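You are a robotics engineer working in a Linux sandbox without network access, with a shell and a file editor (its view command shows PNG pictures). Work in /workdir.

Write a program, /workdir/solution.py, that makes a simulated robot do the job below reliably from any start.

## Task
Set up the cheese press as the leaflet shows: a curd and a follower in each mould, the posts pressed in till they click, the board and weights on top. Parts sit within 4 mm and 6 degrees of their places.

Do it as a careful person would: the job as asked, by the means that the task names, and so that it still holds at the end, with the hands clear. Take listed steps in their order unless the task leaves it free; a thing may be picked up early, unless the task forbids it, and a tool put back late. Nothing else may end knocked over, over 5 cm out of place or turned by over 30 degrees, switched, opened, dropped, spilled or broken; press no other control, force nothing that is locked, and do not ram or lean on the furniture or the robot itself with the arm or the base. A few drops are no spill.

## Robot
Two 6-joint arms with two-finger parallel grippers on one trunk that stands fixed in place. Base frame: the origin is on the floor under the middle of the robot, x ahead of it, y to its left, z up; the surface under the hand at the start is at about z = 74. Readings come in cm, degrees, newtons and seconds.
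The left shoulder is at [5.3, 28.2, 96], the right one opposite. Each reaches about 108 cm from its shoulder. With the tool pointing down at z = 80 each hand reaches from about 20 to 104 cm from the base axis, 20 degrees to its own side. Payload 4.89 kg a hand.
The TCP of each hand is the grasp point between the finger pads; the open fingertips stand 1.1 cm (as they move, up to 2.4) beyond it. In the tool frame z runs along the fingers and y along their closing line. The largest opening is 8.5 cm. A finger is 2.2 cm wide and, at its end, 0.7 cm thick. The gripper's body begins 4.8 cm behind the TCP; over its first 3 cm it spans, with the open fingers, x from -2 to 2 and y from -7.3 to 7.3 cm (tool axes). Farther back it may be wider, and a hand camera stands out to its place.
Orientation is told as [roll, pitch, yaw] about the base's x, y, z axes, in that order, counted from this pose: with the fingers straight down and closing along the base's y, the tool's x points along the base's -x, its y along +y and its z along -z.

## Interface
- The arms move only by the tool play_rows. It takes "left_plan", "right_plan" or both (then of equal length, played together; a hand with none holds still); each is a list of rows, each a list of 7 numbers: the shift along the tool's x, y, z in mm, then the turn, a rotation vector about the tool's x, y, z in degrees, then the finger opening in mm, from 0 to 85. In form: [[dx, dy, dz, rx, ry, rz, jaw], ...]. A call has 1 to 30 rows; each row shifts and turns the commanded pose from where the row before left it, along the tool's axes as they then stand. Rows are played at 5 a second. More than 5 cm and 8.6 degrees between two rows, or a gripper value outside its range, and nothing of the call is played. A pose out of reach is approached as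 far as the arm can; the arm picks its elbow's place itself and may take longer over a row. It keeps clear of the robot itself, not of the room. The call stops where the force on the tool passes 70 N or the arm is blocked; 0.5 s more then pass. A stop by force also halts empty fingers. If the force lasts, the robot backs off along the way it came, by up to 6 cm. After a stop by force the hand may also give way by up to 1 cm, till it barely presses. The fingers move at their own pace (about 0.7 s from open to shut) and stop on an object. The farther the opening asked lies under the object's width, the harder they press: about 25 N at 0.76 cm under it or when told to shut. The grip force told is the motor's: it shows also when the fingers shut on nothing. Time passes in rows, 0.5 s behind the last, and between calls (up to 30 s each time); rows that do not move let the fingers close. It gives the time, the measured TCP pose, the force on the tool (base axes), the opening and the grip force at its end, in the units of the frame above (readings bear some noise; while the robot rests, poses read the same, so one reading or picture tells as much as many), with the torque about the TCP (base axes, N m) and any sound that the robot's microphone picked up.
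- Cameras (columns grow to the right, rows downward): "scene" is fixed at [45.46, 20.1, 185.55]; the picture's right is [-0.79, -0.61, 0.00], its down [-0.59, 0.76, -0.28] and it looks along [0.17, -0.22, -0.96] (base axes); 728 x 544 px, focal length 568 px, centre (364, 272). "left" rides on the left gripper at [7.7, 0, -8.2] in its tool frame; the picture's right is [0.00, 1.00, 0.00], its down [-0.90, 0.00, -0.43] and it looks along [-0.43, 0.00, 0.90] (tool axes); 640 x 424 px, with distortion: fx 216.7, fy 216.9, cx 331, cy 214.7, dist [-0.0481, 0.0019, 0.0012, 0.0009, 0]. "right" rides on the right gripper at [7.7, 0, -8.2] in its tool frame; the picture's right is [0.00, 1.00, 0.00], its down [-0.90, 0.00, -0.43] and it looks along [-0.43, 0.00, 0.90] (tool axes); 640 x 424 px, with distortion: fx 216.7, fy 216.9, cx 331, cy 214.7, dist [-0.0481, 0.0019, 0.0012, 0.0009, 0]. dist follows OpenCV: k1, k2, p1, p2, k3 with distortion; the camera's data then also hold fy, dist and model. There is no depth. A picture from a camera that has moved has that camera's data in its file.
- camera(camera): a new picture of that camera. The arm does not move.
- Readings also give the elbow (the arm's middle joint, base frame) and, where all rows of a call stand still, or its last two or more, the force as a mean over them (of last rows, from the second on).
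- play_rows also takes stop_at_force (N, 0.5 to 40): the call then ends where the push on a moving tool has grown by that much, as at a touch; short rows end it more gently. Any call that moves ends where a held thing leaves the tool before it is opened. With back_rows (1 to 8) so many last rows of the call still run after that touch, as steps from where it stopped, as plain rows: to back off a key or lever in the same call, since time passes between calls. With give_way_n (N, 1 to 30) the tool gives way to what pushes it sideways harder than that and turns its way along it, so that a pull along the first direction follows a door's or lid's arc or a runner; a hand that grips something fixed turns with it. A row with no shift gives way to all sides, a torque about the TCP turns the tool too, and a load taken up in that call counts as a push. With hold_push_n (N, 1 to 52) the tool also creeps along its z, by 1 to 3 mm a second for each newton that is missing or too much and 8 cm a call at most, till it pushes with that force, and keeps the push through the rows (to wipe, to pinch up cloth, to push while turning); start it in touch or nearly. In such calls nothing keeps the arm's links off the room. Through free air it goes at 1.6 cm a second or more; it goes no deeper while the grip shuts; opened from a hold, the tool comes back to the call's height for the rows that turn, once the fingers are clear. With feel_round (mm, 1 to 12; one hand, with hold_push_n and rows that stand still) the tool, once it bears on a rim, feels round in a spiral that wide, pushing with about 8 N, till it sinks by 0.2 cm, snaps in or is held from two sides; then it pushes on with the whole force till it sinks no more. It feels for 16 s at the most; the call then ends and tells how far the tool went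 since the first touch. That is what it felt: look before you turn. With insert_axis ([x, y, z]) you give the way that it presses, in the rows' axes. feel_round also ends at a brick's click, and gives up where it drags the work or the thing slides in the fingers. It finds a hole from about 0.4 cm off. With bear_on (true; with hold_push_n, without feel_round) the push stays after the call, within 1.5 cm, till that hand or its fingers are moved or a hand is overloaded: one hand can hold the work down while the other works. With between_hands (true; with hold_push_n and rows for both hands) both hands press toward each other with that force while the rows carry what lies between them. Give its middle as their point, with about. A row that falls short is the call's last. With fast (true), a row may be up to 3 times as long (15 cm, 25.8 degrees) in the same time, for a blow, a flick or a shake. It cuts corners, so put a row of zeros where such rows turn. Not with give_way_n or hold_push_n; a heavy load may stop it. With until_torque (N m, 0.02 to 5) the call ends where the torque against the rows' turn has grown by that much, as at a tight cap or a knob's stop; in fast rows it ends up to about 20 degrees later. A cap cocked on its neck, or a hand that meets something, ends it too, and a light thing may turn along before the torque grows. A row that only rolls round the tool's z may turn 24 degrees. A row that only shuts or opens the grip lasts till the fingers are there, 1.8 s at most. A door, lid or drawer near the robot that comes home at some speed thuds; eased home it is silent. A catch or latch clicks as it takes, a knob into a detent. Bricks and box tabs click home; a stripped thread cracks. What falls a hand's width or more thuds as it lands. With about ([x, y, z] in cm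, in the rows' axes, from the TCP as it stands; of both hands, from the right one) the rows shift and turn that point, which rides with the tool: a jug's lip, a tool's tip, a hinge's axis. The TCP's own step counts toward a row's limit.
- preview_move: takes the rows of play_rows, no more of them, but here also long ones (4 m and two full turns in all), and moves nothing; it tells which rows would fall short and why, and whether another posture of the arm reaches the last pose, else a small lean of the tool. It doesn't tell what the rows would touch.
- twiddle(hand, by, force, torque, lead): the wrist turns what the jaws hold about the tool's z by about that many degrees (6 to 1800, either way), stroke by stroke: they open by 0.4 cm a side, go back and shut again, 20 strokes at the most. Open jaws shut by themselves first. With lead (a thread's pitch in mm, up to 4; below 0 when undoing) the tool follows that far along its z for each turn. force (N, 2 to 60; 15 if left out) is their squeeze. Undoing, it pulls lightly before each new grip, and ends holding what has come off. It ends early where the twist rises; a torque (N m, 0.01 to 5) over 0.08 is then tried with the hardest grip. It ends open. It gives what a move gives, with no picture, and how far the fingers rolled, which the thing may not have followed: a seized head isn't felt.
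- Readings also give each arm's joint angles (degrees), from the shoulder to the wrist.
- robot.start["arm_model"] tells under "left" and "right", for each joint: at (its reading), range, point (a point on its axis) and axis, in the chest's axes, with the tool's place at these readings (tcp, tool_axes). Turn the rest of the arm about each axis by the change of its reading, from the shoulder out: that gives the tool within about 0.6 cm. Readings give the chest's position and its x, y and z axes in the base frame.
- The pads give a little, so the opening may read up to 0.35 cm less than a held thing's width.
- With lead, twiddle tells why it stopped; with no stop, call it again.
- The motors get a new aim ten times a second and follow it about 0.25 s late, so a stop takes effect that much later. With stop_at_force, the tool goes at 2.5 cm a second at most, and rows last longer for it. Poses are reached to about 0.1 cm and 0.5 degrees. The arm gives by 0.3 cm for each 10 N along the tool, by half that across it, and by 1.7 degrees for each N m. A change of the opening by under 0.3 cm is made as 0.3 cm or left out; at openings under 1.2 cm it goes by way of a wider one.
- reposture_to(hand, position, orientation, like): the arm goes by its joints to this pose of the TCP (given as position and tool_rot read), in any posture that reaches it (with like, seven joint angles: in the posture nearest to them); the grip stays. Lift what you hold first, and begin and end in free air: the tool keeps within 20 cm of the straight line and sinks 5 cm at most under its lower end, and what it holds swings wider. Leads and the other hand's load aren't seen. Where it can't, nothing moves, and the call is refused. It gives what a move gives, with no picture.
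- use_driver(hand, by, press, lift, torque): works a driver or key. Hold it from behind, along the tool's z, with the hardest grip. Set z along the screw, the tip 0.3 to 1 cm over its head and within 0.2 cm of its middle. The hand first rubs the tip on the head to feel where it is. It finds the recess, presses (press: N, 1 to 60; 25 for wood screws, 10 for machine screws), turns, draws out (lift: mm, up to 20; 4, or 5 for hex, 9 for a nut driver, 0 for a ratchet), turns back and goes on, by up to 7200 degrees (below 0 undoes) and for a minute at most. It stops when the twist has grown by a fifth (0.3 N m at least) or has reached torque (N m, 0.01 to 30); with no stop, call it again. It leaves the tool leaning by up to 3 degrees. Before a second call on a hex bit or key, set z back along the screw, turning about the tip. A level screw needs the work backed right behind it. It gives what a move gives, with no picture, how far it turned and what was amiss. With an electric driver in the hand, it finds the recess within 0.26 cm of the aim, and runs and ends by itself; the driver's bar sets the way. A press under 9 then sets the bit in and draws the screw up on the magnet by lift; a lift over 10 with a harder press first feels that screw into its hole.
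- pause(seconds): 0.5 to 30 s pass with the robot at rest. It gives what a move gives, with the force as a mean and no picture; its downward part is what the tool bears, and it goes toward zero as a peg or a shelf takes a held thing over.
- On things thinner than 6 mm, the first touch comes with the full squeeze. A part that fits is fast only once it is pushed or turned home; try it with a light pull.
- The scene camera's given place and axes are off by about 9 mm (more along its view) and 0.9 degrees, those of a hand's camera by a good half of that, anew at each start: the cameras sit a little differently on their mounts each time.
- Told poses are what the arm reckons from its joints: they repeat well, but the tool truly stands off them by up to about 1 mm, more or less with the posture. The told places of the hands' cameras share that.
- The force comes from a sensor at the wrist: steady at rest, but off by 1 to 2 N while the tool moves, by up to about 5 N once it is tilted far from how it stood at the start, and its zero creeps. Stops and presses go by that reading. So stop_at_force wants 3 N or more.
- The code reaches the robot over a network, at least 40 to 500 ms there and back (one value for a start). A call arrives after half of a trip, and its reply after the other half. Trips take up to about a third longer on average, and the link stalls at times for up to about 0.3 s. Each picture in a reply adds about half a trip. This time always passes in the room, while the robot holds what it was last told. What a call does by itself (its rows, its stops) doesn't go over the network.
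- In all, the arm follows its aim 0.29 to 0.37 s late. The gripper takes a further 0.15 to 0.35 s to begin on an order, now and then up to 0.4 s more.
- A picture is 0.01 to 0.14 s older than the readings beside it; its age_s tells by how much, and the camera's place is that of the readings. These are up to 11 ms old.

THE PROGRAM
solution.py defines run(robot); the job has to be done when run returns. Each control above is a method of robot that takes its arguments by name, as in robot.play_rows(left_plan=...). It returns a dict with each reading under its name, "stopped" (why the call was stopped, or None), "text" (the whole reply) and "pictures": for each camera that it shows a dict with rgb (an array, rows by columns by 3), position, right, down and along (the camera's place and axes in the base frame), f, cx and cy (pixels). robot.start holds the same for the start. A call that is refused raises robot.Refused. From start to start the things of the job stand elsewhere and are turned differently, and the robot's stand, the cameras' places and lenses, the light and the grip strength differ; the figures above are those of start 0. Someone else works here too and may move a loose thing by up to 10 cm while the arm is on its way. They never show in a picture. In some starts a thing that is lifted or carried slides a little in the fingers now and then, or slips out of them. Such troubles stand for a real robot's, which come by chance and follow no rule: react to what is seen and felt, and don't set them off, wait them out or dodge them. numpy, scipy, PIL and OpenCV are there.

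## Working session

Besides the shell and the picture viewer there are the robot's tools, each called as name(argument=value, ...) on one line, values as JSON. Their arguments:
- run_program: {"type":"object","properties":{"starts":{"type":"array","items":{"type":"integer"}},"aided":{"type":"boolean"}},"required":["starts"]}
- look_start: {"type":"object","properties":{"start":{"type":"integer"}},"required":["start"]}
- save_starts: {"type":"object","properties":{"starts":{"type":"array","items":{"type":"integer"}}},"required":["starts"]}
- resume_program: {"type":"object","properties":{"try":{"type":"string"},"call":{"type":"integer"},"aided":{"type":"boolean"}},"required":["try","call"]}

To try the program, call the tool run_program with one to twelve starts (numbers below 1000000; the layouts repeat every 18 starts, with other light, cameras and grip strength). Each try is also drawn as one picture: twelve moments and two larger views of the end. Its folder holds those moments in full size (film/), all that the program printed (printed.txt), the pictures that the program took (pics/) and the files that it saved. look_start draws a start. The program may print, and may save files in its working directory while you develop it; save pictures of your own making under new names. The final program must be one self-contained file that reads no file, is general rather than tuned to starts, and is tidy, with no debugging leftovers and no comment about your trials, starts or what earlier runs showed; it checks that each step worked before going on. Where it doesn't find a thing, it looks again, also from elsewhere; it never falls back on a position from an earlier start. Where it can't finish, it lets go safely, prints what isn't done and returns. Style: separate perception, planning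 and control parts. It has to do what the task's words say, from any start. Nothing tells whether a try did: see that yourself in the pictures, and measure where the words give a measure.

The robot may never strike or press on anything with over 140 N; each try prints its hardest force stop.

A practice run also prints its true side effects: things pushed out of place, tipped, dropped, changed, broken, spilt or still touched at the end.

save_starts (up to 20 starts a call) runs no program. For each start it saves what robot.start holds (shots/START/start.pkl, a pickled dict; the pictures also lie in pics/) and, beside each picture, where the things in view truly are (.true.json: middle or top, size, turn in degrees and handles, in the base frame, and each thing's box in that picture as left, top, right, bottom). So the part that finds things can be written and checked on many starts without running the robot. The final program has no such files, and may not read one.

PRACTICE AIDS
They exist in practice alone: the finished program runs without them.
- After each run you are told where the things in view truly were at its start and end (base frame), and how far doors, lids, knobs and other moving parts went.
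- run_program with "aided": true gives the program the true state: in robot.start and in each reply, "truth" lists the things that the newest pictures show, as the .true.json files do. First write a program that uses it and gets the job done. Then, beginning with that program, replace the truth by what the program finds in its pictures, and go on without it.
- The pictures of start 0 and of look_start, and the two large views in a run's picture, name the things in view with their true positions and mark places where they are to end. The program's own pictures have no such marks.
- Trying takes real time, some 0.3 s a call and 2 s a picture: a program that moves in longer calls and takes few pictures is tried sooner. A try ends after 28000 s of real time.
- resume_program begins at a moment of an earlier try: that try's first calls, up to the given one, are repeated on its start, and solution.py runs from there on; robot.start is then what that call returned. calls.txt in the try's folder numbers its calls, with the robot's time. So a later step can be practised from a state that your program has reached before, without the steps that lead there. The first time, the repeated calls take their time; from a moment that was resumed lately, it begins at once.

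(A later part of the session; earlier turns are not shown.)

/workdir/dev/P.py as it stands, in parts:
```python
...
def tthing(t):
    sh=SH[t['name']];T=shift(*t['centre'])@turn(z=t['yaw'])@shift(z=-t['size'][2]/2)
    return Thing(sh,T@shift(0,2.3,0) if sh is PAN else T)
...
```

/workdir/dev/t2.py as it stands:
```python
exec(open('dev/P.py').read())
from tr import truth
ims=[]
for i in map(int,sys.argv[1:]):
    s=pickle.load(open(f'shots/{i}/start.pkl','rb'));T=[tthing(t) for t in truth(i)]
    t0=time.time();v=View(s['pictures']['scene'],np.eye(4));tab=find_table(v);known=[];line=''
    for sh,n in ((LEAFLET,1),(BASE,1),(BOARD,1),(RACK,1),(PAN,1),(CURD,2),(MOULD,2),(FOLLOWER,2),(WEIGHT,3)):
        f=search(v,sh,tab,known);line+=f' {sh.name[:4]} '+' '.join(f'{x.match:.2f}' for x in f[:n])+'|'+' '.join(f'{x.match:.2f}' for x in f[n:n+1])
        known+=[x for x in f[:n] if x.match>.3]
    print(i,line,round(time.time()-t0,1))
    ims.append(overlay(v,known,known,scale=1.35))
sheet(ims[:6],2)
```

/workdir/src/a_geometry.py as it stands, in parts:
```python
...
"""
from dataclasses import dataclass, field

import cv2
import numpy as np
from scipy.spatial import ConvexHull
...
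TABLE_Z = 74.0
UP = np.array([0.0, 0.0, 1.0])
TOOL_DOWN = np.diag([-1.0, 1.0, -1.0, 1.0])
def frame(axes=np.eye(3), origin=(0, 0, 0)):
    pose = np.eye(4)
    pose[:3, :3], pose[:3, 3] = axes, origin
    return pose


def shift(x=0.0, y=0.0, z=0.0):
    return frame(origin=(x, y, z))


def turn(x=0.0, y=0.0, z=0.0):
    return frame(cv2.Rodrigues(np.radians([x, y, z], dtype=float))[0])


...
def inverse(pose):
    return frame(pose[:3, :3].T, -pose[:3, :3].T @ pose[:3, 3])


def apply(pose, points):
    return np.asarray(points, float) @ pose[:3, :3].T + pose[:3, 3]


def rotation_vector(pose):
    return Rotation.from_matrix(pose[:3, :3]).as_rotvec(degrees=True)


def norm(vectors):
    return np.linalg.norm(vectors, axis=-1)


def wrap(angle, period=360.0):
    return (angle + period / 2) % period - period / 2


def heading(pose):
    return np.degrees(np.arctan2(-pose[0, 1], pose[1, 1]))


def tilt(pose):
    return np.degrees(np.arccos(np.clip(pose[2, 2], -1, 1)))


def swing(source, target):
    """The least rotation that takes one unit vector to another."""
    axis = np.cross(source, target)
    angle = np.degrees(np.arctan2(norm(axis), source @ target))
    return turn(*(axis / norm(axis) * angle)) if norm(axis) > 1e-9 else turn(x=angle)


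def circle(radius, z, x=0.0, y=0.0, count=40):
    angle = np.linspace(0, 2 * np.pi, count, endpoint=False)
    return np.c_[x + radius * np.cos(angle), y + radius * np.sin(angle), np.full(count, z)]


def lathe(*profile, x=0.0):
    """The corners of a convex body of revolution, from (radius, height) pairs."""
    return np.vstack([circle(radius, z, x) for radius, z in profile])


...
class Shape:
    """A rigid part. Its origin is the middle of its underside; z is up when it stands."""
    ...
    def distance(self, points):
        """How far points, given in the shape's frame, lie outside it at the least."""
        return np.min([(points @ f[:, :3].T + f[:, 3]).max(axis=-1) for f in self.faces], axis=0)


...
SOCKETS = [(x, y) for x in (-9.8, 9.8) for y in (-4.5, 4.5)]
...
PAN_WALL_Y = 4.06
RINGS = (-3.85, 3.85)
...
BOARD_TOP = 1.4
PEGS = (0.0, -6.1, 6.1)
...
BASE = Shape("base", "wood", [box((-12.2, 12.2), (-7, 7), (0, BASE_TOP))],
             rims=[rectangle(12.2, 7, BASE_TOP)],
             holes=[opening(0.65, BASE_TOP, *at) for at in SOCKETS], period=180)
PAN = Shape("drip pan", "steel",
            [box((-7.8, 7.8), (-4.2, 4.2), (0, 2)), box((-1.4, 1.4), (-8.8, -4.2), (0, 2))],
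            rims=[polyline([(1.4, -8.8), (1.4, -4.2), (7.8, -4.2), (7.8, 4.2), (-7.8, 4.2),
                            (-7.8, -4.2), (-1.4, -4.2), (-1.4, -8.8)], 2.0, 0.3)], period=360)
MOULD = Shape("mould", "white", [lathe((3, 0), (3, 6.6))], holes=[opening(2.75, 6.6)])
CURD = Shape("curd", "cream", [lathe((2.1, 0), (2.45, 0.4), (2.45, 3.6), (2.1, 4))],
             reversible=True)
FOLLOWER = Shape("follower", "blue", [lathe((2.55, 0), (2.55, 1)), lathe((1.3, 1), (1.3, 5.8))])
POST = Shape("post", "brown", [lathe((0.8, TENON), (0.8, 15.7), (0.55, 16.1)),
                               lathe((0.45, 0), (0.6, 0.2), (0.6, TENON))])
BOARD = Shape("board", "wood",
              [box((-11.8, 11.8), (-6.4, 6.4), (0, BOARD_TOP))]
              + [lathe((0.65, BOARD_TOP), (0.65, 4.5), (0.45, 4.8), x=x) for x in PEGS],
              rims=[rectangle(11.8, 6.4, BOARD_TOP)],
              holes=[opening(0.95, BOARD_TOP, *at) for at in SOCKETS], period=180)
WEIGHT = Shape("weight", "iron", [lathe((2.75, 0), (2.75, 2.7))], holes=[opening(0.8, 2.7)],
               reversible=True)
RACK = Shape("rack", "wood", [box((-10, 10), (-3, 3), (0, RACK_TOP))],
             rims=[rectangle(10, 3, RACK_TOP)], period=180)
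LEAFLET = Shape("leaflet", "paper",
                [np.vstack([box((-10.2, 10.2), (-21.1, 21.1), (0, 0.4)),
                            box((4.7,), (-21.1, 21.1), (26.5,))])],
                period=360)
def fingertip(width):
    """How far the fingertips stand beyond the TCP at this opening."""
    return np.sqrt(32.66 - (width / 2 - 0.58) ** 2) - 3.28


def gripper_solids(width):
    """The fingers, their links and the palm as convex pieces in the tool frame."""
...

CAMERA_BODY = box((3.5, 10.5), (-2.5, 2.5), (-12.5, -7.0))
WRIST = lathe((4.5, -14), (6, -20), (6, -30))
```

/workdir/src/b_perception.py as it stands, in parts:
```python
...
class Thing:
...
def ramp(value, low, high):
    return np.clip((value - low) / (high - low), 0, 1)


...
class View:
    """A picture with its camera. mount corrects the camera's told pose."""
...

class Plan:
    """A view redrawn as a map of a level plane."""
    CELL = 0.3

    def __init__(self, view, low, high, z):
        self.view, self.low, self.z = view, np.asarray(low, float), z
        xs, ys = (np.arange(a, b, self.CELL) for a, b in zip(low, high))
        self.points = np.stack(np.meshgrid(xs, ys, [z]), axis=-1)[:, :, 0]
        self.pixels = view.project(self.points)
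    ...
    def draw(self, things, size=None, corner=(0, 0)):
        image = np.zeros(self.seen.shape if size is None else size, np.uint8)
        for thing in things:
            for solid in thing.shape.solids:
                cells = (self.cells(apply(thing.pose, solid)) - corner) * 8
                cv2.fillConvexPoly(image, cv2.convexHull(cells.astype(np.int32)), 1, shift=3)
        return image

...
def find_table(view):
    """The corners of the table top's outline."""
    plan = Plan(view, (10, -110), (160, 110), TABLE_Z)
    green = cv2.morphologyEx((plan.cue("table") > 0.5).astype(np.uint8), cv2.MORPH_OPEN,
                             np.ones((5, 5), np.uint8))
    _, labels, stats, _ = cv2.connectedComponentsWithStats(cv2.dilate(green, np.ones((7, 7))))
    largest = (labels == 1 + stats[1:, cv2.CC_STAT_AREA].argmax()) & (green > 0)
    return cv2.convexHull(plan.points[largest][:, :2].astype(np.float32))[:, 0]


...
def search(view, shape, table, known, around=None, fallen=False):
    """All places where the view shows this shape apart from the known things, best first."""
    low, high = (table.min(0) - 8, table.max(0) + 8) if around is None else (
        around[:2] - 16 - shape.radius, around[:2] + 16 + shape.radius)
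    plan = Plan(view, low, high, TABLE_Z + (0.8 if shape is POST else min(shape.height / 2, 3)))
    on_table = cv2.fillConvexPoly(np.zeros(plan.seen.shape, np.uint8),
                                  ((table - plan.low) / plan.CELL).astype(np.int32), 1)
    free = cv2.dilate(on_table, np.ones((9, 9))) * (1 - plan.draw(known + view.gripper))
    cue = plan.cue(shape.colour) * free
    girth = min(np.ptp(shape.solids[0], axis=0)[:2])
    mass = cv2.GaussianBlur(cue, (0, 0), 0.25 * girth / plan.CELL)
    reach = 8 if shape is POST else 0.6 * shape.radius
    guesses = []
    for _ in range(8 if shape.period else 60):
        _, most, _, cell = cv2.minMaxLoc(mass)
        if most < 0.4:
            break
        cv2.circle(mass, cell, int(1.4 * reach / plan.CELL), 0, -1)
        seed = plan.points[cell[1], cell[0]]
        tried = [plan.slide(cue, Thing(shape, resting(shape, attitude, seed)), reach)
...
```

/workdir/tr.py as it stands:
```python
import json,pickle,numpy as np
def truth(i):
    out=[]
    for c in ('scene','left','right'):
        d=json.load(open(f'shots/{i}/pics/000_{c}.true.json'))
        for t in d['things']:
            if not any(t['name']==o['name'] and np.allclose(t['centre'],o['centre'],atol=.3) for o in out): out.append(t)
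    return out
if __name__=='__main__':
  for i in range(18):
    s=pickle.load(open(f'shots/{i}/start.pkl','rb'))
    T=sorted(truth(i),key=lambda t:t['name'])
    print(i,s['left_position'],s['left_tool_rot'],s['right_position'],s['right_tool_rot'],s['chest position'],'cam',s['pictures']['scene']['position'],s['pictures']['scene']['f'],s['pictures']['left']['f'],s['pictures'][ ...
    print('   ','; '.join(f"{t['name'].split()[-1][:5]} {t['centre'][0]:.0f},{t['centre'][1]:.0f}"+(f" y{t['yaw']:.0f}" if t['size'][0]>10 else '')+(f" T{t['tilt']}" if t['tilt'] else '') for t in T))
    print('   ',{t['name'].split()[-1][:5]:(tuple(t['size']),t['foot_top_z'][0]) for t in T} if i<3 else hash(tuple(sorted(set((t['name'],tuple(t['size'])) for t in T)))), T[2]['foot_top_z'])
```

View /workdir/pics/a.png

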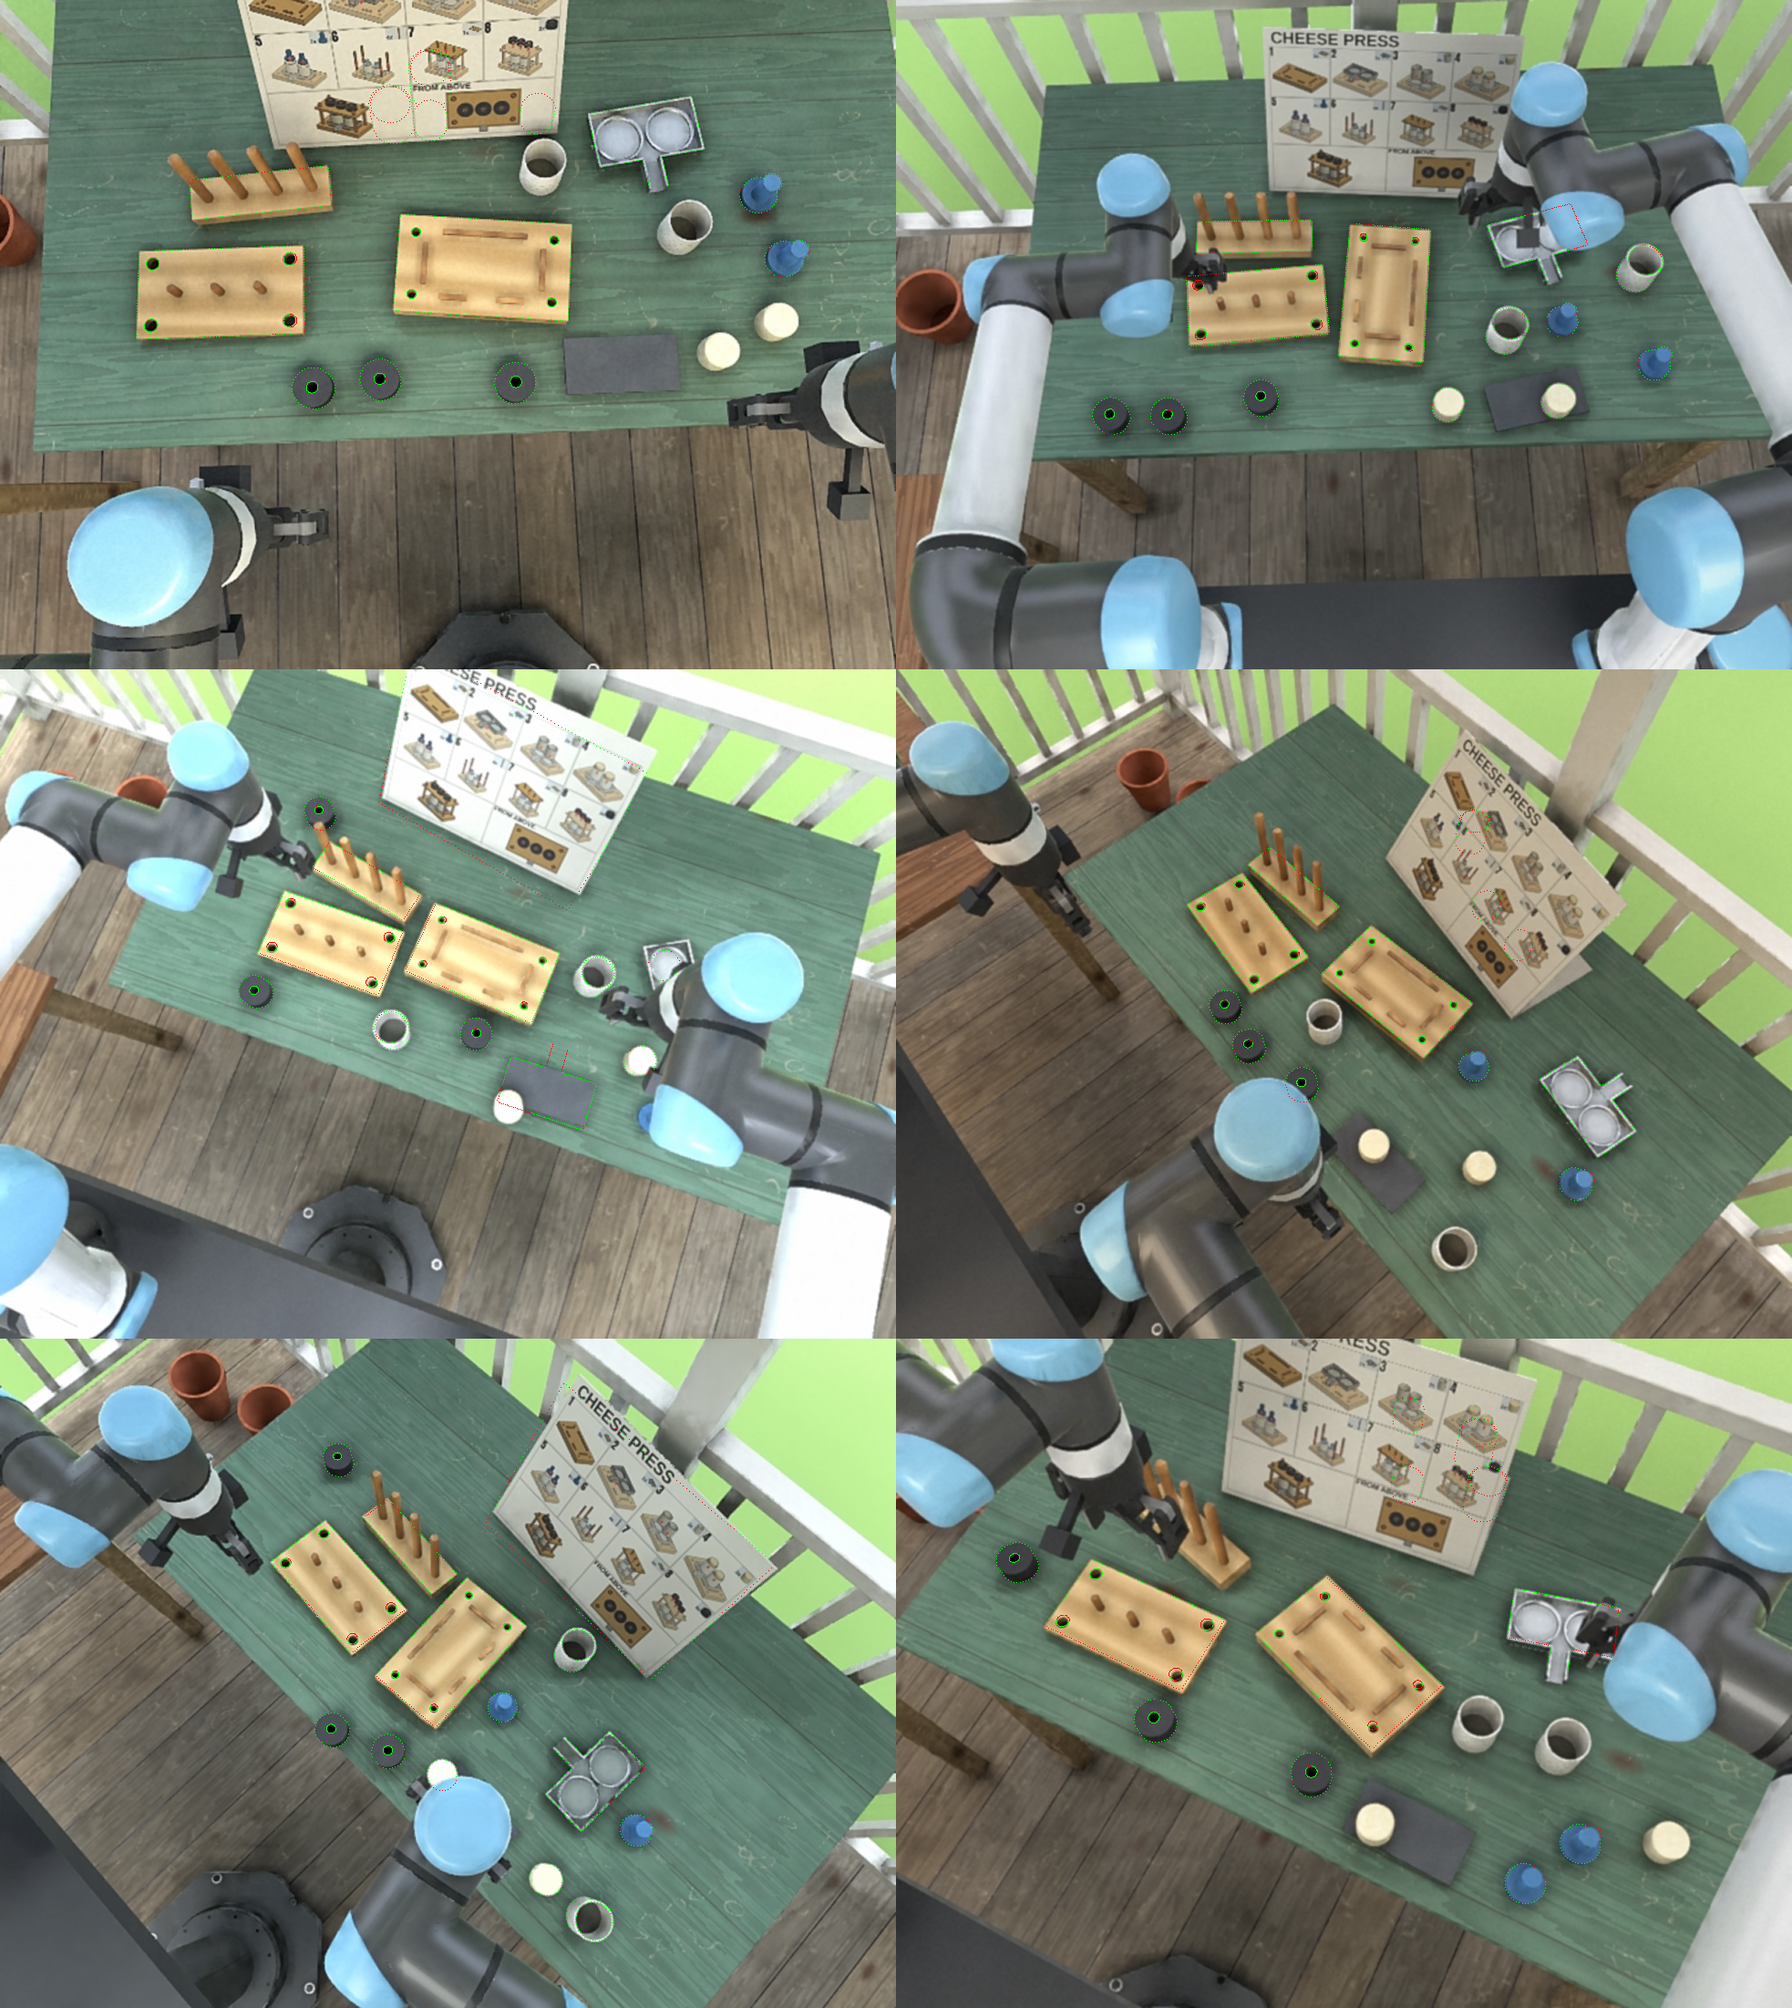

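```bash
cd /workdir; python3 - <<'E'
p='src/b_perception.py';s=open(p).read()
s=s.replace("""    free = cv2.dilate(on_table, np.ones((9, 9))) * (1 - plan.draw(known + view.gripper))
    cue = plan.cue(shape.colour) * free
    girth = min(np.ptp(shape.solids[0], axis=0)[:2])
    mass = cv2.GaussianBlur(cue, (0, 0), 0.25 * girth / plan.CELL)
""","""    cue = plan.cue(shape.colour) * (1 - plan.draw(known + view.gripper))
    if shape is not LEAFLET:
        cue *= cv2.dilate(on_table, np.ones((9, 9)))
    girth = min(np.ptp(shape.solids[0], axis=0)[:2])
    mass = cv2.GaussianBlur(cue * on_table, (0, 0), 0.25 * girth / plan.CELL)
""").replace("class Plan:","class Chart:").replace("Plan(view","Chart(view").replace("plan.","chart.").replace("plan = ","chart = ")
open(p,'w').write(s)
E
python3 dev/t2.py 6 7 13 14 15 8 0 1 2 3 | cut -c1-200
cat > src/c_planning.py <<'E'
# =============================================================================
# Planning
# =============================================================================

class Arm:
    """What one arm can reach, and where its links then are."""

    def __init__(self, start, side):
        model = start["arm_model"][side]
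        chest = frame(np.array(start["chest axes"]).T, start["chest position"])
        joints, tcp = apply(chest, model["point"]), apply(chest, model["tcp"])
        across = chest[:3, :3] @ model["axis"][1]
        self.side = side
        self.shoulder = joints[0]
        self.upper = norm(np.cross(joints[3] - joints[1], across))
        self.fore = norm(np.cross(joints[4] - joints[3], across))
        self.offset = abs((joints[5] - joints[0]) @ across) * -np.sign(self.shoulder[1])
        tool_axis = (tcp - joints[6]) / norm(tcp - joints[6])
        self.knuckle = norm(np.cross(joints[5] - tcp, tool_axis))
        self.tool_length = (tcp - joints[5]) @ tool_axis
        self.home = shift(32, 1.5 * self.shoulder[1], TABLE_Z + 32) @ TOOL_DOWN

    def bearing(self, point):
        way = point - self.shoulder
        return np.degrees(np.arctan2(way[1], way[0])
                          - np.arcsin(np.clip(self.offset / norm(way[:2]), -1, 1)))

    def _wrist(self, tool):
        hand = tool[:3, 3] - self.tool_length * tool[:3, 2]
        across = turn(z=self.bearing(hand))[:3, 1]
        knuckle = np.cross(tool[:3, 2], across)
        knuckle /= norm(knuckle) + 1e-9
        inner = hand - self.knuckle * knuckle
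        return hand, inner, inner - self.offset * across, knuckle, across

    def strain(self, tool):
        """Zero for an easy pose, growing towards the arm's limits, infinite beyond them."""
        _, _, wrist, knuckle, across = self._wrist(tool)
        span = norm(wrist - self.shoulder)
        slack = self.upper + self.fore - span
        roll = np.degrees(np.arccos(np.clip(-tool[:3, 0] @ knuckle, -1, 1)))
        if slack < 0.7 or span < 22 or roll > 168 or abs(tool[:3, 2] @ across) > 0.85:
            return np.inf
        return 2 * ramp(slack, 3, 0.7) + ramp(roll, 150, 168) + roll / 400

    def undersides(self, tool):
        """Points on the lower side of the wrist and the forearm."""
        hand, inner, wrist, _, across = self._wrist(tool)
        back = (self.shoulder - wrist) / norm(self.shoulder - wrist)
        centres = [hand, inner, (inner + wrist) / 2, wrist, wrist + 8 * back, wrist + 16 * back]
        return (np.array(centres)[:, None] + LINK_BALL).reshape(-1, 3)

    def yaw(self, tool):
        """The tool's turn about the upright, counted the way the wrist can follow."""
        bearing = self.bearing(tool[:3, 3] - self.tool_length * tool[:3, 2])
        return bearing + wrap(heading(swing(tool[:3, 2], -UP) @ tool) - bearing)


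LINK_BALL = np.vstack([circle(6, -1, count=12), circle(4.2, -4.8, count=8), [[0, 0, -6]]])


def tool_pose(position, yaw, axis=-UP):
    return shift(*position) @ swing(-UP, axis / norm(axis)) @ turn(z=yaw) @ TOOL_DOWN


def surface_points(solids, spacing):
    """Points spread over the surfaces of convex pieces, their corners among them."""
    corners, points = np.vstack([s[::4] if len(s) > 30 else s for s in solids]), []
    for solid in solids:
        for triangle in solid[ConvexHull(solid).simplices]:
            count = int(norm(triangle - np.roll(triangle, 1, 0)).max() / spacing * 1.5) + 1
            mix = np.array([(a, b, count - a - b)
                            for a in range(count + 1) for b in range(count + 1 - a)])
            points.append(mix @ triangle / count)
    points = np.vstack(points)
    return np.vstack([corners, points[np.unique(points // spacing, axis=0, return_index=True)[1]]])


@lru_cache(maxsize=None)
def shape_points(shape):
    return surface_points(shape.solids, 1.5)


@lru_cache(maxsize=None)
def hand_points(width):
    """Points on the fingers, and on the rest of the hand, in the tool frame."""
    solids = gripper_solids(width)
    return surface_points(solids[:2], 0.6), surface_points(solids[2:] + [CAMERA_BODY], 1.4)


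class Terrain:
    """The height of everything on the table, as maps with ever wider margins."""
    CELL, LOW, SIZE = 0.2, np.array([10.0, -100.0]), (1000, 700)
    MARGINS = (0.2, 0.6, 1.4, 2.4)

    def __init__(self, things):
        height = np.full(self.SIZE, TABLE_Z, np.float32)
        for thing in things:
            for solid, faces in zip(thing.shape.solids, thing.shape.faces):
                cells = (apply(thing.pose, solid)[:, :2] - self.LOW) / self.CELL
                mask = cv2.fillConvexPoly(np.zeros(self.SIZE, np.uint8),
                                          cv2.convexHull((cells * 8).astype(np.int32)), 1, shift=3)
                rows, columns = np.nonzero(mask)
                planes = faces @ inverse(thing.pose)
                planes = planes[planes[:, 2] > 0.2]
                spots = np.c_[columns, rows] * self.CELL + self.LOW
                top = (-(spots @ planes[:, :2].T + planes[:, 3]) / planes[:, 2]).min(axis=1)
                height[rows, columns] = np.maximum(height[rows, columns], top)
        sizes = [2 * round(margin / self.CELL) + 1 for margin in self.MARGINS]
        self.maps = [cv2.dilate(height, cv2.getStructuringElement(cv2.MORPH_ELLIPSE, (n, n)))
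                     for n in sizes]

    def overlap(self, points, margin):
        """How far points must rise to be clear of everything, with the margin of that rank."""
        cells = np.rint((points[:, :2] - self.LOW) / self.CELL).astype(int)
        cells = np.clip(cells, 0, np.array(self.SIZE[::-1]) - 1)
        return (self.maps[margin][cells[:, 1], cells[:, 0]] - points[:, 2]).max()


def pose_cost(arm, terrain, tool, width):
    """How awkward it is to come down to this pose from above; infinite if it can't be done."""
    cost = arm.strain(tool) + arm.strain(shift(z=4) @ tool)
    if cost == np.inf or tool[2, 2] > -0.45 or terrain.overlap(arm.undersides(tool), 3) > -1:
        return np.inf
    fingers, body = (apply(tool, points) for points in hand_points(width))
    for margin, penalty in enumerate((np.inf, 3.0, 1.0)):
        if (terrain.overlap(fingers, margin) > -0.1
                or terrain.overlap(body, margin + 1) > -0.3 * (margin + 1)):
            return cost + penalty
    return cost


def plan_path(arm, terrain, start, goal, width, load=None):
    """Up, across and down from one pose to another, over all that stands between.

    load is a Thing with its pose in the tool frame. Gives three lists of poses, or None.
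    """
    points = list(hand_points(width))
    if load is not None:
        points.append(apply(load.pose, shape_points(load.shape)))
    points = np.vstack(points)
    way, yaws = goal[:3, 3] - start[:3, 3], (arm.yaw(start), arm.yaw(goal))
    aside = np.cross(UP, way) / (norm(way[:2]) + 1e-9)
    for bend in (0, 6, -6, 12, -12, 20, -20):
        count = 3 + int(max(norm(way) + 2 * abs(bend), abs(yaws[1] - yaws[0]) / 4,
                            20 * norm(goal[:3, 2] - start[:3, 2])) / 1.5)
        shares = np.linspace(0, 1, count)
        poses = [tool_pose(start[:3, 3] + s * way + bend * np.sin(np.pi * s) * aside,
                           yaws[0] + s * (yaws[1] - yaws[0]),
                           start[:3, 2] + s * (goal[:3, 2] - start[:3, 2])) for s in shares]
        lifts = [max(0.0, terrain.overlap(np.vstack([apply(pose, points), arm.undersides(pose)]), 3)
                     + HEADROOM) for pose in poses]
        poses = [shift(z=lift) @ pose for lift, pose in zip(arch(shares, lifts), poses)]
        if all(arm.strain(pose) < np.inf for pose in poses[0 if lifts[0] else 1:]):
            return [[start, poses[0]], poses, [poses[-1], goal]]
    return None


HEADROOM = 2.5


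def arch(xs, ys):
    """The lowest curve without dips that passes over all the points."""
    kept = []
    for point in zip(xs, ys):
        while len(kept) > 1 and np.interp(kept[-1][0], *zip(kept[-2], point)) >= kept[-1][1]:
            kept.pop()
        kept.append(point)
    return np.interp(xs, *zip(*kept))


@dataclass(frozen=True)
class Grip:
    """A way to hold a part. The fingertips end at the point, in the part's frame."""
    point: tuple
    width: float
    approach: float         # the opening on the way to the part
    release: float          # the opening to let go with
    squeeze: float = 0.0    # the opening asked for while holding
    spins: tuple = tuple(range(0, 360, 15))
    cost: float = 0.0

    def tool(self, spin, pitch):
        """The tool's pose in the part's frame, leaning by pitch about the closing line."""
        corner = 1.1 * (np.cos(np.radians(pitch)) + abs(np.sin(np.radians(pitch))))
        return (shift(*self.point) @ shift(z=corner) @ turn(z=spin) @ turn(y=pitch) @ TOOL_DOWN
                @ shift(z=1.1 - fingertip(self.width)))


GRIPS = {
    PAN: [Grip((0, PAN_WALL_Y, 0.8), 0.28, 1.6, 1.3, spins=(0, 180)),
          Grip((0, -6.5, 0.25), 2.8, 5.0, 3.8, spins=(90, 270), cost=3)],
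    MOULD: [Grip((0, 0, 4.2), 6.0, 7.8, 6.9)],
    CURD: [Grip((0, 0, 2.1), 4.9, 7.5, 5.8, squeeze=4.35)],
    FOLLOWER: [Grip((0, 0, 2.8), 2.6, 5.5, 3.8)],
    POST: [Grip((0, 0, 12.8), 1.6, 3.4, 3.0)],
    BOARD: [Grip((0, 0, BOARD_TOP + 0.3), 1.3, 3.2, 2.6)],
    WEIGHT: [Grip((0, 0, 0.4), 5.5, 7.5, 6.5)],
}
PITCHES = (0, 10, 20, 30, 38, 45, 53, 60)


@dataclass
class Transfer:
    """How one arm takes a thing and brings it to a goal."""
    cost: float
    arm: Arm
    thing: Thing
    grip: Grip
    pick: np.ndarray
    place: np.ndarray

    @property
    def load(self):
        return Thing(self.thing.shape, inverse(self.pick) @ self.thing.pose)


def with_level_side(thing):
    """A round thing's pose, spun about its axis so that its y axis is level."""
    if thing.shape.period or tilt(thing.pose) < 1:
        return thing.pose
    return thing.pose @ turn(z=np.degrees(np.arctan2(thing.pose[2, 1], thing.pose[2, 0])))


def raised_clear(terrain, tool, width, most):
    """The pose, lifted by at most so much to get the fingertips off what is under them."""
    lift = terrain.overlap(apply(tool, hand_points(width)[0]), 0) + 0.2
    return shift(z=np.clip(lift, 0, most)) @ tool


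def pick_options(arm, terrain, thing, grip, pitch):
    """The cost, spin and tool pose of each way to take the thing with this grip and pitch."""
    lying = 45 < tilt(thing.pose)
    for spin in grip.spins:
        local = grip.tool(spin, pitch)
        tool = with_level_side(thing) @ local
        if abs(tool[2, 1]) > (0.1 if lying else 0.45):
            continue
        tool = raised_clear(terrain, tool, grip.width, 1.0 if lying else 0.0)
        cost = pose_cost(arm, terrain, tool, grip.approach) + 3 * abs(tool[2, 1])
        if cost < np.inf and thing.shape.distance(
                apply(local, hand_points(grip.width)[1])).min() > 0.05:
            yield cost, spin, tool


def place_options(arm, terrain, shape, goal, grip, pitch):
    for spin in grip.spins:
        tool = raised_clear(terrain, goal @ grip.tool(spin, pitch), grip.width,
                            5.0 if shape is CURD else 0.0)
        cost = pose_cost(arm, terrain, tool, grip.release)
        if cost < np.inf:
            yield cost, spin, tool


def plan_transfer(tools, thing, goal, others):
    """The easiest way to bring a thing to a goal in one go, or None.

    tools gives the present pose of each arm that may do it.
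    """
    shape, terrain = thing.shape, Terrain([other for other in others if other is not thing])
    best = None
    for lean in PITCHES:
        lean_cost = lean / 12
        if best is not None and best.cost < lean_cost:
            break
        options = []
        for arm, grip, pitch in product(tools, GRIPS[shape], {lean, -lean}):
            picks = list(pick_options(arm, terrain, thing, grip, pitch))
            places = list(place_options(arm, terrain, shape, goal, grip, pitch)) if picks else []
            yaw, yaws = arm.yaw(tools[arm]), [arm.yaw(tool) for _, _, tool in places]
            for pick_cost, pick_spin, pick in picks:
                pick_yaw = arm.yaw(pick)
                for (place_cost, spin, place), place_yaw in zip(places, yaws):
                    if not shape.period or (spin - pick_spin) % shape.period == 0:
                        turning = (abs(pick_yaw - yaw) + abs(place_yaw - pick_yaw)) / 300
                        cost = lean_cost + grip.cost + pick_cost + place_cost + turning
                        options.append(Transfer(cost, arm, thing, grip, pick, place))
        for option in sorted(options, key=lambda option: option.cost)[:6]:
            if best is not None and best.cost < option.cost:
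                break
            if plan_path(option.arm, terrain, option.pick, option.place, option.grip.width,
                         option.load):
                best = option
                break
    return best


def plan_press(tools, post, others):
    """The arm and the pose with which shut fingertips rest on top of a post, or None."""
    terrain, top = Terrain(others), apply(post.pose, POST.height * UP)
    options = []
    for arm, spin, lean, sign in product(tools, range(0, 360, 15), PITCHES, (1, -1)):
        corner = 1.0 * sign * (lean > 0)
        tool = (shift(*top) @ turn(z=spin) @ turn(y=sign * lean) @ TOOL_DOWN
                @ shift(corner, 0, -fingertip(0)))
        cost = (pose_cost(arm, terrain, shift(z=0.5) @ tool, 0.0) + lean / 8
                + abs(arm.yaw(tool) - arm.yaw(tools[arm])) / 300
                + norm(tool[:3, 3] - tools[arm][:3, 3]) / 100)
        options.append((cost, arm, tool))
    cost, arm, tool = min(options, key=lambda option: option[0])
    return (arm, tool) if cost < np.inf else None


def plan_look(arm, terrain, target, height, yaw=0.0, lean=0.0):
    """A pose from which the hand's camera sees the target from about that height above it.

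    yaw is counted from the arm's bearing, and the tool leans outwards by lean.
    """
    bearing = arm.bearing(target)
    outward, ahead = turn(z=bearing)[:3, 0], turn(z=bearing + yaw)[:3, 0]
    attitude = tool_pose((0, 0, 0), bearing + yaw, np.tan(np.radians(lean)) * outward - UP)
    for back in range(0, 40, 2):
        eye = target + height * (UP - 0.1 * ahead) - (back + height * lean / 80) * outward
        tool = shift(*(eye - apply(attitude, CAMERA_EYE))) @ attitude
        points = np.vstack([apply(tool, np.vstack(hand_points(8.5))), arm.undersides(tool)])
        tool = shift(z=max(0.0, terrain.overlap(points, 3) + HEADROOM + 1)) @ tool
        if arm.strain(tool) < 1.8:
            return tool
    return None


E
cat > src/d_control.py <<'E'
# =============================================================================
# Control
# =============================================================================

class Trouble(Exception):
    """A step did not go as planned."""


def between(start, end, share):
    position = start[:3, 3] + share * (end[:3, 3] - start[:3, 3])
    return frame((start @ turn(*share * rotation_vector(inverse(start) @ end)))[:3, :3], position)


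def paced(poses, pace):
    """Poses along a path, one for each row, that start and end gently."""
    steps = [inverse(a) @ b for a, b in zip(poses, poses[1:])]
    run = np.cumsum([0] + [max(norm(step[:3, 3]) / pace, norm(rotation_vector(step)) / 7.5, 1e-6)
                           for step in steps])
    count = 1 if run[-1] < 0.3 else int(np.ceil(run[-1] + 2))
    speeds = np.minimum(np.minimum(np.arange(count), np.arange(count)[::-1]) + 0.5, 2)
    marks = np.interp(np.cumsum(speeds) / speeds.sum() * run[-1], run, np.arange(len(poses)))
    indices = np.minimum(marks.astype(int), len(steps) - 1)
    return [between(poses[i], poses[i + 1], mark - i) for i, mark in zip(indices, marks)]


class Camera:
    def __init__(self, robot, name):
        self.robot, self.name, self.mount = robot, name, np.eye(4)
        self.first = View(robot.start["pictures"][name], self.mount)

    def look(self):
        picture = self.robot.camera(camera=self.name)["pictures"][self.name]
        return View(picture, self.mount, self.first.green)


class Hand:
    """Moves one arm and keeps its latest readings."""

    def __init__(self, robot, side):
        self.robot, self.side = robot, side
        self.arm = Arm(robot.start, side)
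        self.camera = Camera(robot, side)
        self.load = None        # what it holds, with the pose in the tool frame
        self.clicked = False
        self._read(robot.start)
        self.opening = min(self.width, 8.5)
        self._camera_to_tool = inverse(self.camera.first.told) @ self.pose

    def _read(self, reply):
        axes = Rotation.from_euler("xyz", reply[f"{self.side}_tool_rot"], degrees=True).as_matrix()
        self.pose = frame(axes, reply[f"{self.side}_position"]) @ TOOL_DOWN
        self.force = np.array(reply[f"{self.side}_contact_force"])
        self.width = reply[f"{self.side}_gripper_width"]
        self.squeeze = reply[f"{self.side}_grasp_force"]
        self.clicked |= any(word in str(reply.get("heard", "")) for word in ("snap", "click"))

    def _play(self, poses, **options):
        """Plays one row for each pose; returns why that was stopped, or None."""
        steps = [inverse(a) @ b for a, b in zip([self.pose] + poses, poses)]
        rows = [[*map(float, 10 * step[:3, 3]), *map(float, rotation_vector(step)),
                 10.0 * self.opening] for step in steps]
        for first in range(0, len(rows), 30):
            reply = self.robot.play_rows(**{f"{self.side}_plan": rows[first:first + 30]}, **options)
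            self._read(reply)
            if reply["stopped"]:
                return reply["stopped"]
        return None

    def follow(self, legs, pace=4.5):
        poses = [pose for leg in legs for pose in paced(leg, pace)]
        stopped = self._play(poses + poses[-1:])
        if stopped:
            raise Trouble(f"the {self.side} arm was {stopped}")

    def move_to(self, pose, pace=2.0):
        self.follow([[self.pose, pose]], pace)

    def settle_at(self, pose, point, tolerance=0.04):
        """Moves to the pose, and corrects until a point of the tool frame is at its place."""
        for _ in range(4):
            self.move_to(pose)
            if norm((apply(self.pose, point) - apply(pose, point))[:2]) < tolerance:
                break

    def rise(self, height):
        self.move_to(shift(z=height) @ self.pose)

    def feel_to(self, pose, force, step=0.3):
        """Goes slowly towards the pose; tells whether something stopped it on the way."""
        count = 1 + int(norm(pose[:3, 3] - self.pose[:3, 3]) / step)
        poses = [between(self.pose, pose, (i + 1) / count) for i in range(count)]
        stopped = self._play(poses, stop_at_force=force)
        if stopped and "force" not in stopped:
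            raise Trouble(f"the {self.side} arm was {stopped}")
        return bool(stopped)

    def open_to(self, opening):
        self.opening = float(opening)
        self._play([self.pose] * 2)

    def look(self):
        view = self.camera.look()
        view.tool = view.told @ self._camera_to_tool
        view.gripper = [Thing(gripper_shape(round(self.width, 1)), view.tool)]
        return view


E
python3 - <<'E'
p='/workdir/src/a_geometry.py';s=open(p).read()
s=s.replace("from dataclasses import dataclass, field\n","from dataclasses import dataclass, field\nfrom functools import lru_cache\nfrom itertools import product\n")
s=s.replace("WRIST = lathe((4.5, -14), (6, -20), (6, -30))\n","CAMERA_EYE = np.array([7.7, 0.0, -8.2])\n")
s=s.replace("CAMERA_BODY = ","""@lru_cache(maxsize=None)
def gripper_shape(width):
    return Shape("gripper", "iron", gripper_solids(width))


CAMERA_BODY = """)
open(p,'w').write(s)
E
cat > dev/t3.py <<'E'
exec(open('dev/P.py').read())
from tr import truth
for i in map(int,sys.argv[1:]):
    s=pickle.load(open(f'shots/{i}/start.pkl','rb'));T=[tthing(t) for t in truth(i)]
    t0=time.time();v=View(s['pictures']['scene'],np.eye(4));tab=find_table(v);T.append(search(v,LEAFLET,tab,[])[0])
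    po=[t for t in T if t.shape is POST];c=np.mean([p.pose[:3,3] for p in po],0);T.append(Thing(RACK,shift(*c[:2],74)@turn(z=heading(po[0].pose))))
    arms=[Arm(s,x) for x in('left','right')];tools={a:a.home for a in arms}
    B=[t for t in T if t.shape is BASE][0].pose;done=[];line=''
    socks=sorted(SOCKETS,key=lambda h:-norm(apply(B,[*h,0])-arms[0].shoulder))
    for sh,goals in ((PAN,[shift(z=3)]),(MOULD,[shift(x,0,3.4) for x in RINGS]),(CURD,[shift(x,0,3.8) for x in RINGS]),(FOLLOWER,[shift(x,0,7.8) for x in RINGS]),(POST,[shift(*h,1.5) for h in socks]),(BOARD,[shift(z=13.6)]),(WEIGHT,[shift(x,0,15) for x in PEGS])):
        line+=' '+sh.name[:4]
        for g in goals:
            ps=[p for p in (plan_transfer(tools,t,B@g,T) for t in T if t.shape is sh and t not in done) if p]
            if not ps: line+=' NONE';t=[t for t in T if t.shape is sh and t not in done][0]
            else: p=min(ps,key=lambda p:p.cost);t=p.thing;line+=f" {p.arm.side[0]}{180-tilt(p.place):.0f}{'s' if p.grip.cost else ''}/{p.cost:.0f}"
            t.pose=B@g;done.append(t)
            if sh is POST: a,tl=plan_press(tools,t,T);line+=f'({a.side[0]}{180-tilt(tl):.0f})'
    print(i,line,round(time.time()-t0))
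E
python3 dev/t3.py 0 1 2 3 4 5 6 7 8 > /tmp/a & python3 dev/t3.py 9 10 11 12 13 14 15 16 17 >/tmp/b; wait; cat /tmp/a /tmp/b
```

```text
6  leaf 0.25|0.14 base 0.97|0.56 boar 0.92|0.18 rack 0.84|0.32 drip 0.90|0.39 curd 0.45 0.43|0.42 moul 0.36 0.31|0.27 foll 0.87 0.81| weig 0.91 0.90 0.89|0.28 2.7
7  leaf 0.16|0.09 base 0.91|0.28 boar 0.76| rack 0.77| drip 0.47|0.31 curd 0.96 0.94|0.29 moul 0.78 0.78|0.21 foll 0.85 0.74|0.19 weig 0.90 0.89 0.89|0.38 2.4
13  leaf 0.58|0.19 base 0.81|0.64 boar 0.76|0.15 rack 0.68| drip 0.37|0.29 curd 0.84 0.57|0.41 moul 0.76 0.68|0.25 foll 0.24 0.18| weig 0.92 0.92 0.73|0.35 2.5
14  leaf 0.53|0.11 base 0.92|0.44 boar 0.91| rack 0.77|0.22 drip 0.94|0.27 curd 0.97 0.92|0.26 moul 0.77 0.71|0.17 foll 0.78 0.77|0.17 weig 0.89 0.88 0.51|0.24 2.4
15  leaf 0.78|0.19 base 0.89|0.34 boar 0.82|0.09 rack 0.67|0.25 drip 0.87|0.19 curd 0.97 0.53|0.20 moul 0.75 0.74|0.21 foll 0.92 0.87|0.14 weig 0.93 0.92 0.89|0.35 2.5
8  leaf 0.39|0.12 base 0.58|0.41 boar 0.73|0.12 rack 0.26|0.12 drip 0.58|0.30 curd 0.97 0.96|0.21 moul 0.79 0.77|0.22 foll 0.80 0.78|0.16 weig 0.92 0.91 0.90|0.30 2.8
0  leaf 0.80|0.11 base 0.92|0.25 boar 0.24|0.09 rack 0.82|0.30 drip 0.89|0.21 curd 0.96 0.66|0.38 moul 0.79 0.68|0.19 foll 0.35 0.16|0.10 weig 0.94 0.93 0.90|0.34 2.5
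1  leaf 0.68|0.15 base 0.82|0.37 boar 0.80| rack 0.83| drip 0.92|0.34 curd 0.89 0.27|0.26 moul 0.26 0.21|0.19 foll 0.84 0.24|0.20 weig 0.92 0.91 0.91|0.33 2.8
2  leaf 0.30|0.15 base 0.67|0.53 boar 0.76|0.10 rack 0.65| drip 0.35|0.34 curd 0.96 0.96|0.32 moul 0.78 0.51|0.26 foll 0.74 0.23|0.19 weig 0.94 0.92 0.89|0.29 2.8
3  leaf 0.65|0.18 base 0.95|0.42 boar 0.86| rack 0.49|0.12 drip 0.92|0.25 curd 0.77 0.60|0.23 moul 0.78 0.76|0.25 foll 0.38 0.22|0.14 weig 0.93 0.91 0.91|0.39 2.6
0  drip r0/2 moul r0/0 r0/0 curd r0/0 r0/0 foll r0/0 r0/0 post r10/2(r0) l10/1(r0) l0/1(l0) l0/0(l0) boar r0/0 weig r0/0 l0/1 r0/1 7
1  drip r0/1 moul r0/0 l0/0 curd r0/0 r0/0 foll r0/0 r0/0 post l10/1(r0) l0/1(r0) l0/1(l0) l0/0(l0) boar l0/0 weig r0/0 r0/1 l0/1 6
2  drip r0/1 moul r0/0 r0/1 curd r0/0 r0/0 foll r0/0 r0/0 post r0/1(r0) r0/0(r0) l0/1(l0) l0/0(r0) boar r0/0 weig l0/0 l0/1 l0/1 5
3  drip r0/2 moul r0/0 r0/0 curd r0/0 r0/0 foll r0/0 r0/0 post l10/1(r0) l0/1(r0) l0/1(l0) l0/0(l0) boar l0/0 weig l0/0 r0/1 l0/1 6
4  drip r0/3 moul r0/0 l10/1 curd r0/0 r0/0 foll r0/0 r0/0 post l0/1(r0) l0/1(l0) l0/1(r0) l0/0(l0) boar l0/1 weig l0/0 l0/0 l0/2 5
5  drip r0/1 moul r0/0 l0/0 curd r0/0 r0/0 foll r0/0 r0/0 post l0/1(l0) l0/1(l0) l0/1(l0) l0/0(l0) boar l0/1 weig l0/0 l0/0 l0/0 5
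6  drip r10s/4 moul r10/1 NONE curd r10/1 r0/0 foll r10/1 r0/0 post l20/2(r0) l10/1(l0) l10/1(r0) l10/1(l0) boar l0/0 weig l0/0 l0/1 r0/1 7
7  drip NONE moul NONE NONE curd NONE NONE foll NONE NONE post l0/4(r0) l10/6(l0) l20/5(r0) l20/6(l0) boar NONE weig NONE r10/6 l0/1 14
8  drip r0/1 moul r0/0 r0/0 curd r0/0 r0/0 foll r0/0 r0/0 post l0/1(r0) l0/1(l0) l0/1(r0) l0/0(l0) boar l0/0 weig r0/0 r0/1 l0/1 5
9  drip r0/1 moul l0/0 r0/0 curd r0/0 r0/0 foll r0/0 r0/0 post l10/2(r0) NONE(l0) NONE(r0) NONE(l0) boar NONE weig r0/0 l0/1 NONE 8
10  drip r0/1 moul r0/0 r0/0 curd r0/0 l0/0 foll r0/0 r0/0 post l20/2(r0) l10/1(r0) l0/1(l0) l0/1(l0) boar l0/0 weig l0/0 r0/1 l0/1 6
11  drip r0/1 moul r0/0 r0/0 curd r0/0 r0/0 foll r0/0 r0/0 post r10/1(r0) r20/2(r0) l10/1(r0) l0/0(r0) boar r0/0 weig r0/0 r0/1 l0/1 7
12  drip r0/2 moul l0/0 r0/0 curd r0/0 r0/0 foll r0/0 r0/0 post l10/1(r10) l10/1(l10) l0/1(l0) l0/0(l0) boar l0/1 weig l0/0 l0/0 l0/0 5
13  drip r0/1 moul r0/0 l0/0 curd r0/0 r0/0 foll r0/0 r0/0 post r10/2(r0) l0/1(r0) l0/0(l0) l0/0(l0) boar l0/0 weig r0/0 l0/1 r10/2 6
14  drip NONE moul r10/1 r10/1 curd r10/1 r10/1 foll r10/1 r10/1 post r38/3(r20) r45/4(r0) l30/3(r30) l10/1(r10) boar r10/1 weig r10/1 r20/3 r10/3 8
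15  drip r0s/5 moul r0/0 r20/2 curd r0/0 r20/2 foll r0/0 r20/2 post l30/3(l30) l20/2(l20) l10/1(r0) l10/1(l0) boar l0/1 weig l0/0 r0/0 l20/2 6
16  drip r0/1 moul r0/0 r0/0 curd l0/0 r0/0 foll r0/0 r0/0 post l10/1(r0) l0/1(r0) l0/1(l0) l0/0(l0) boar l0/0 weig r0/0 l0/1 l0/1 5
17  drip r0/1 moul r0/0 r0/0 curd r0/0 r0/0 foll r0/0 r0/0 post r10/1(r0) r10/1(r0) l0/1(r0) l0/0(r0) boar l0/0 weig l0/0 l0/1 r0/1 6
```

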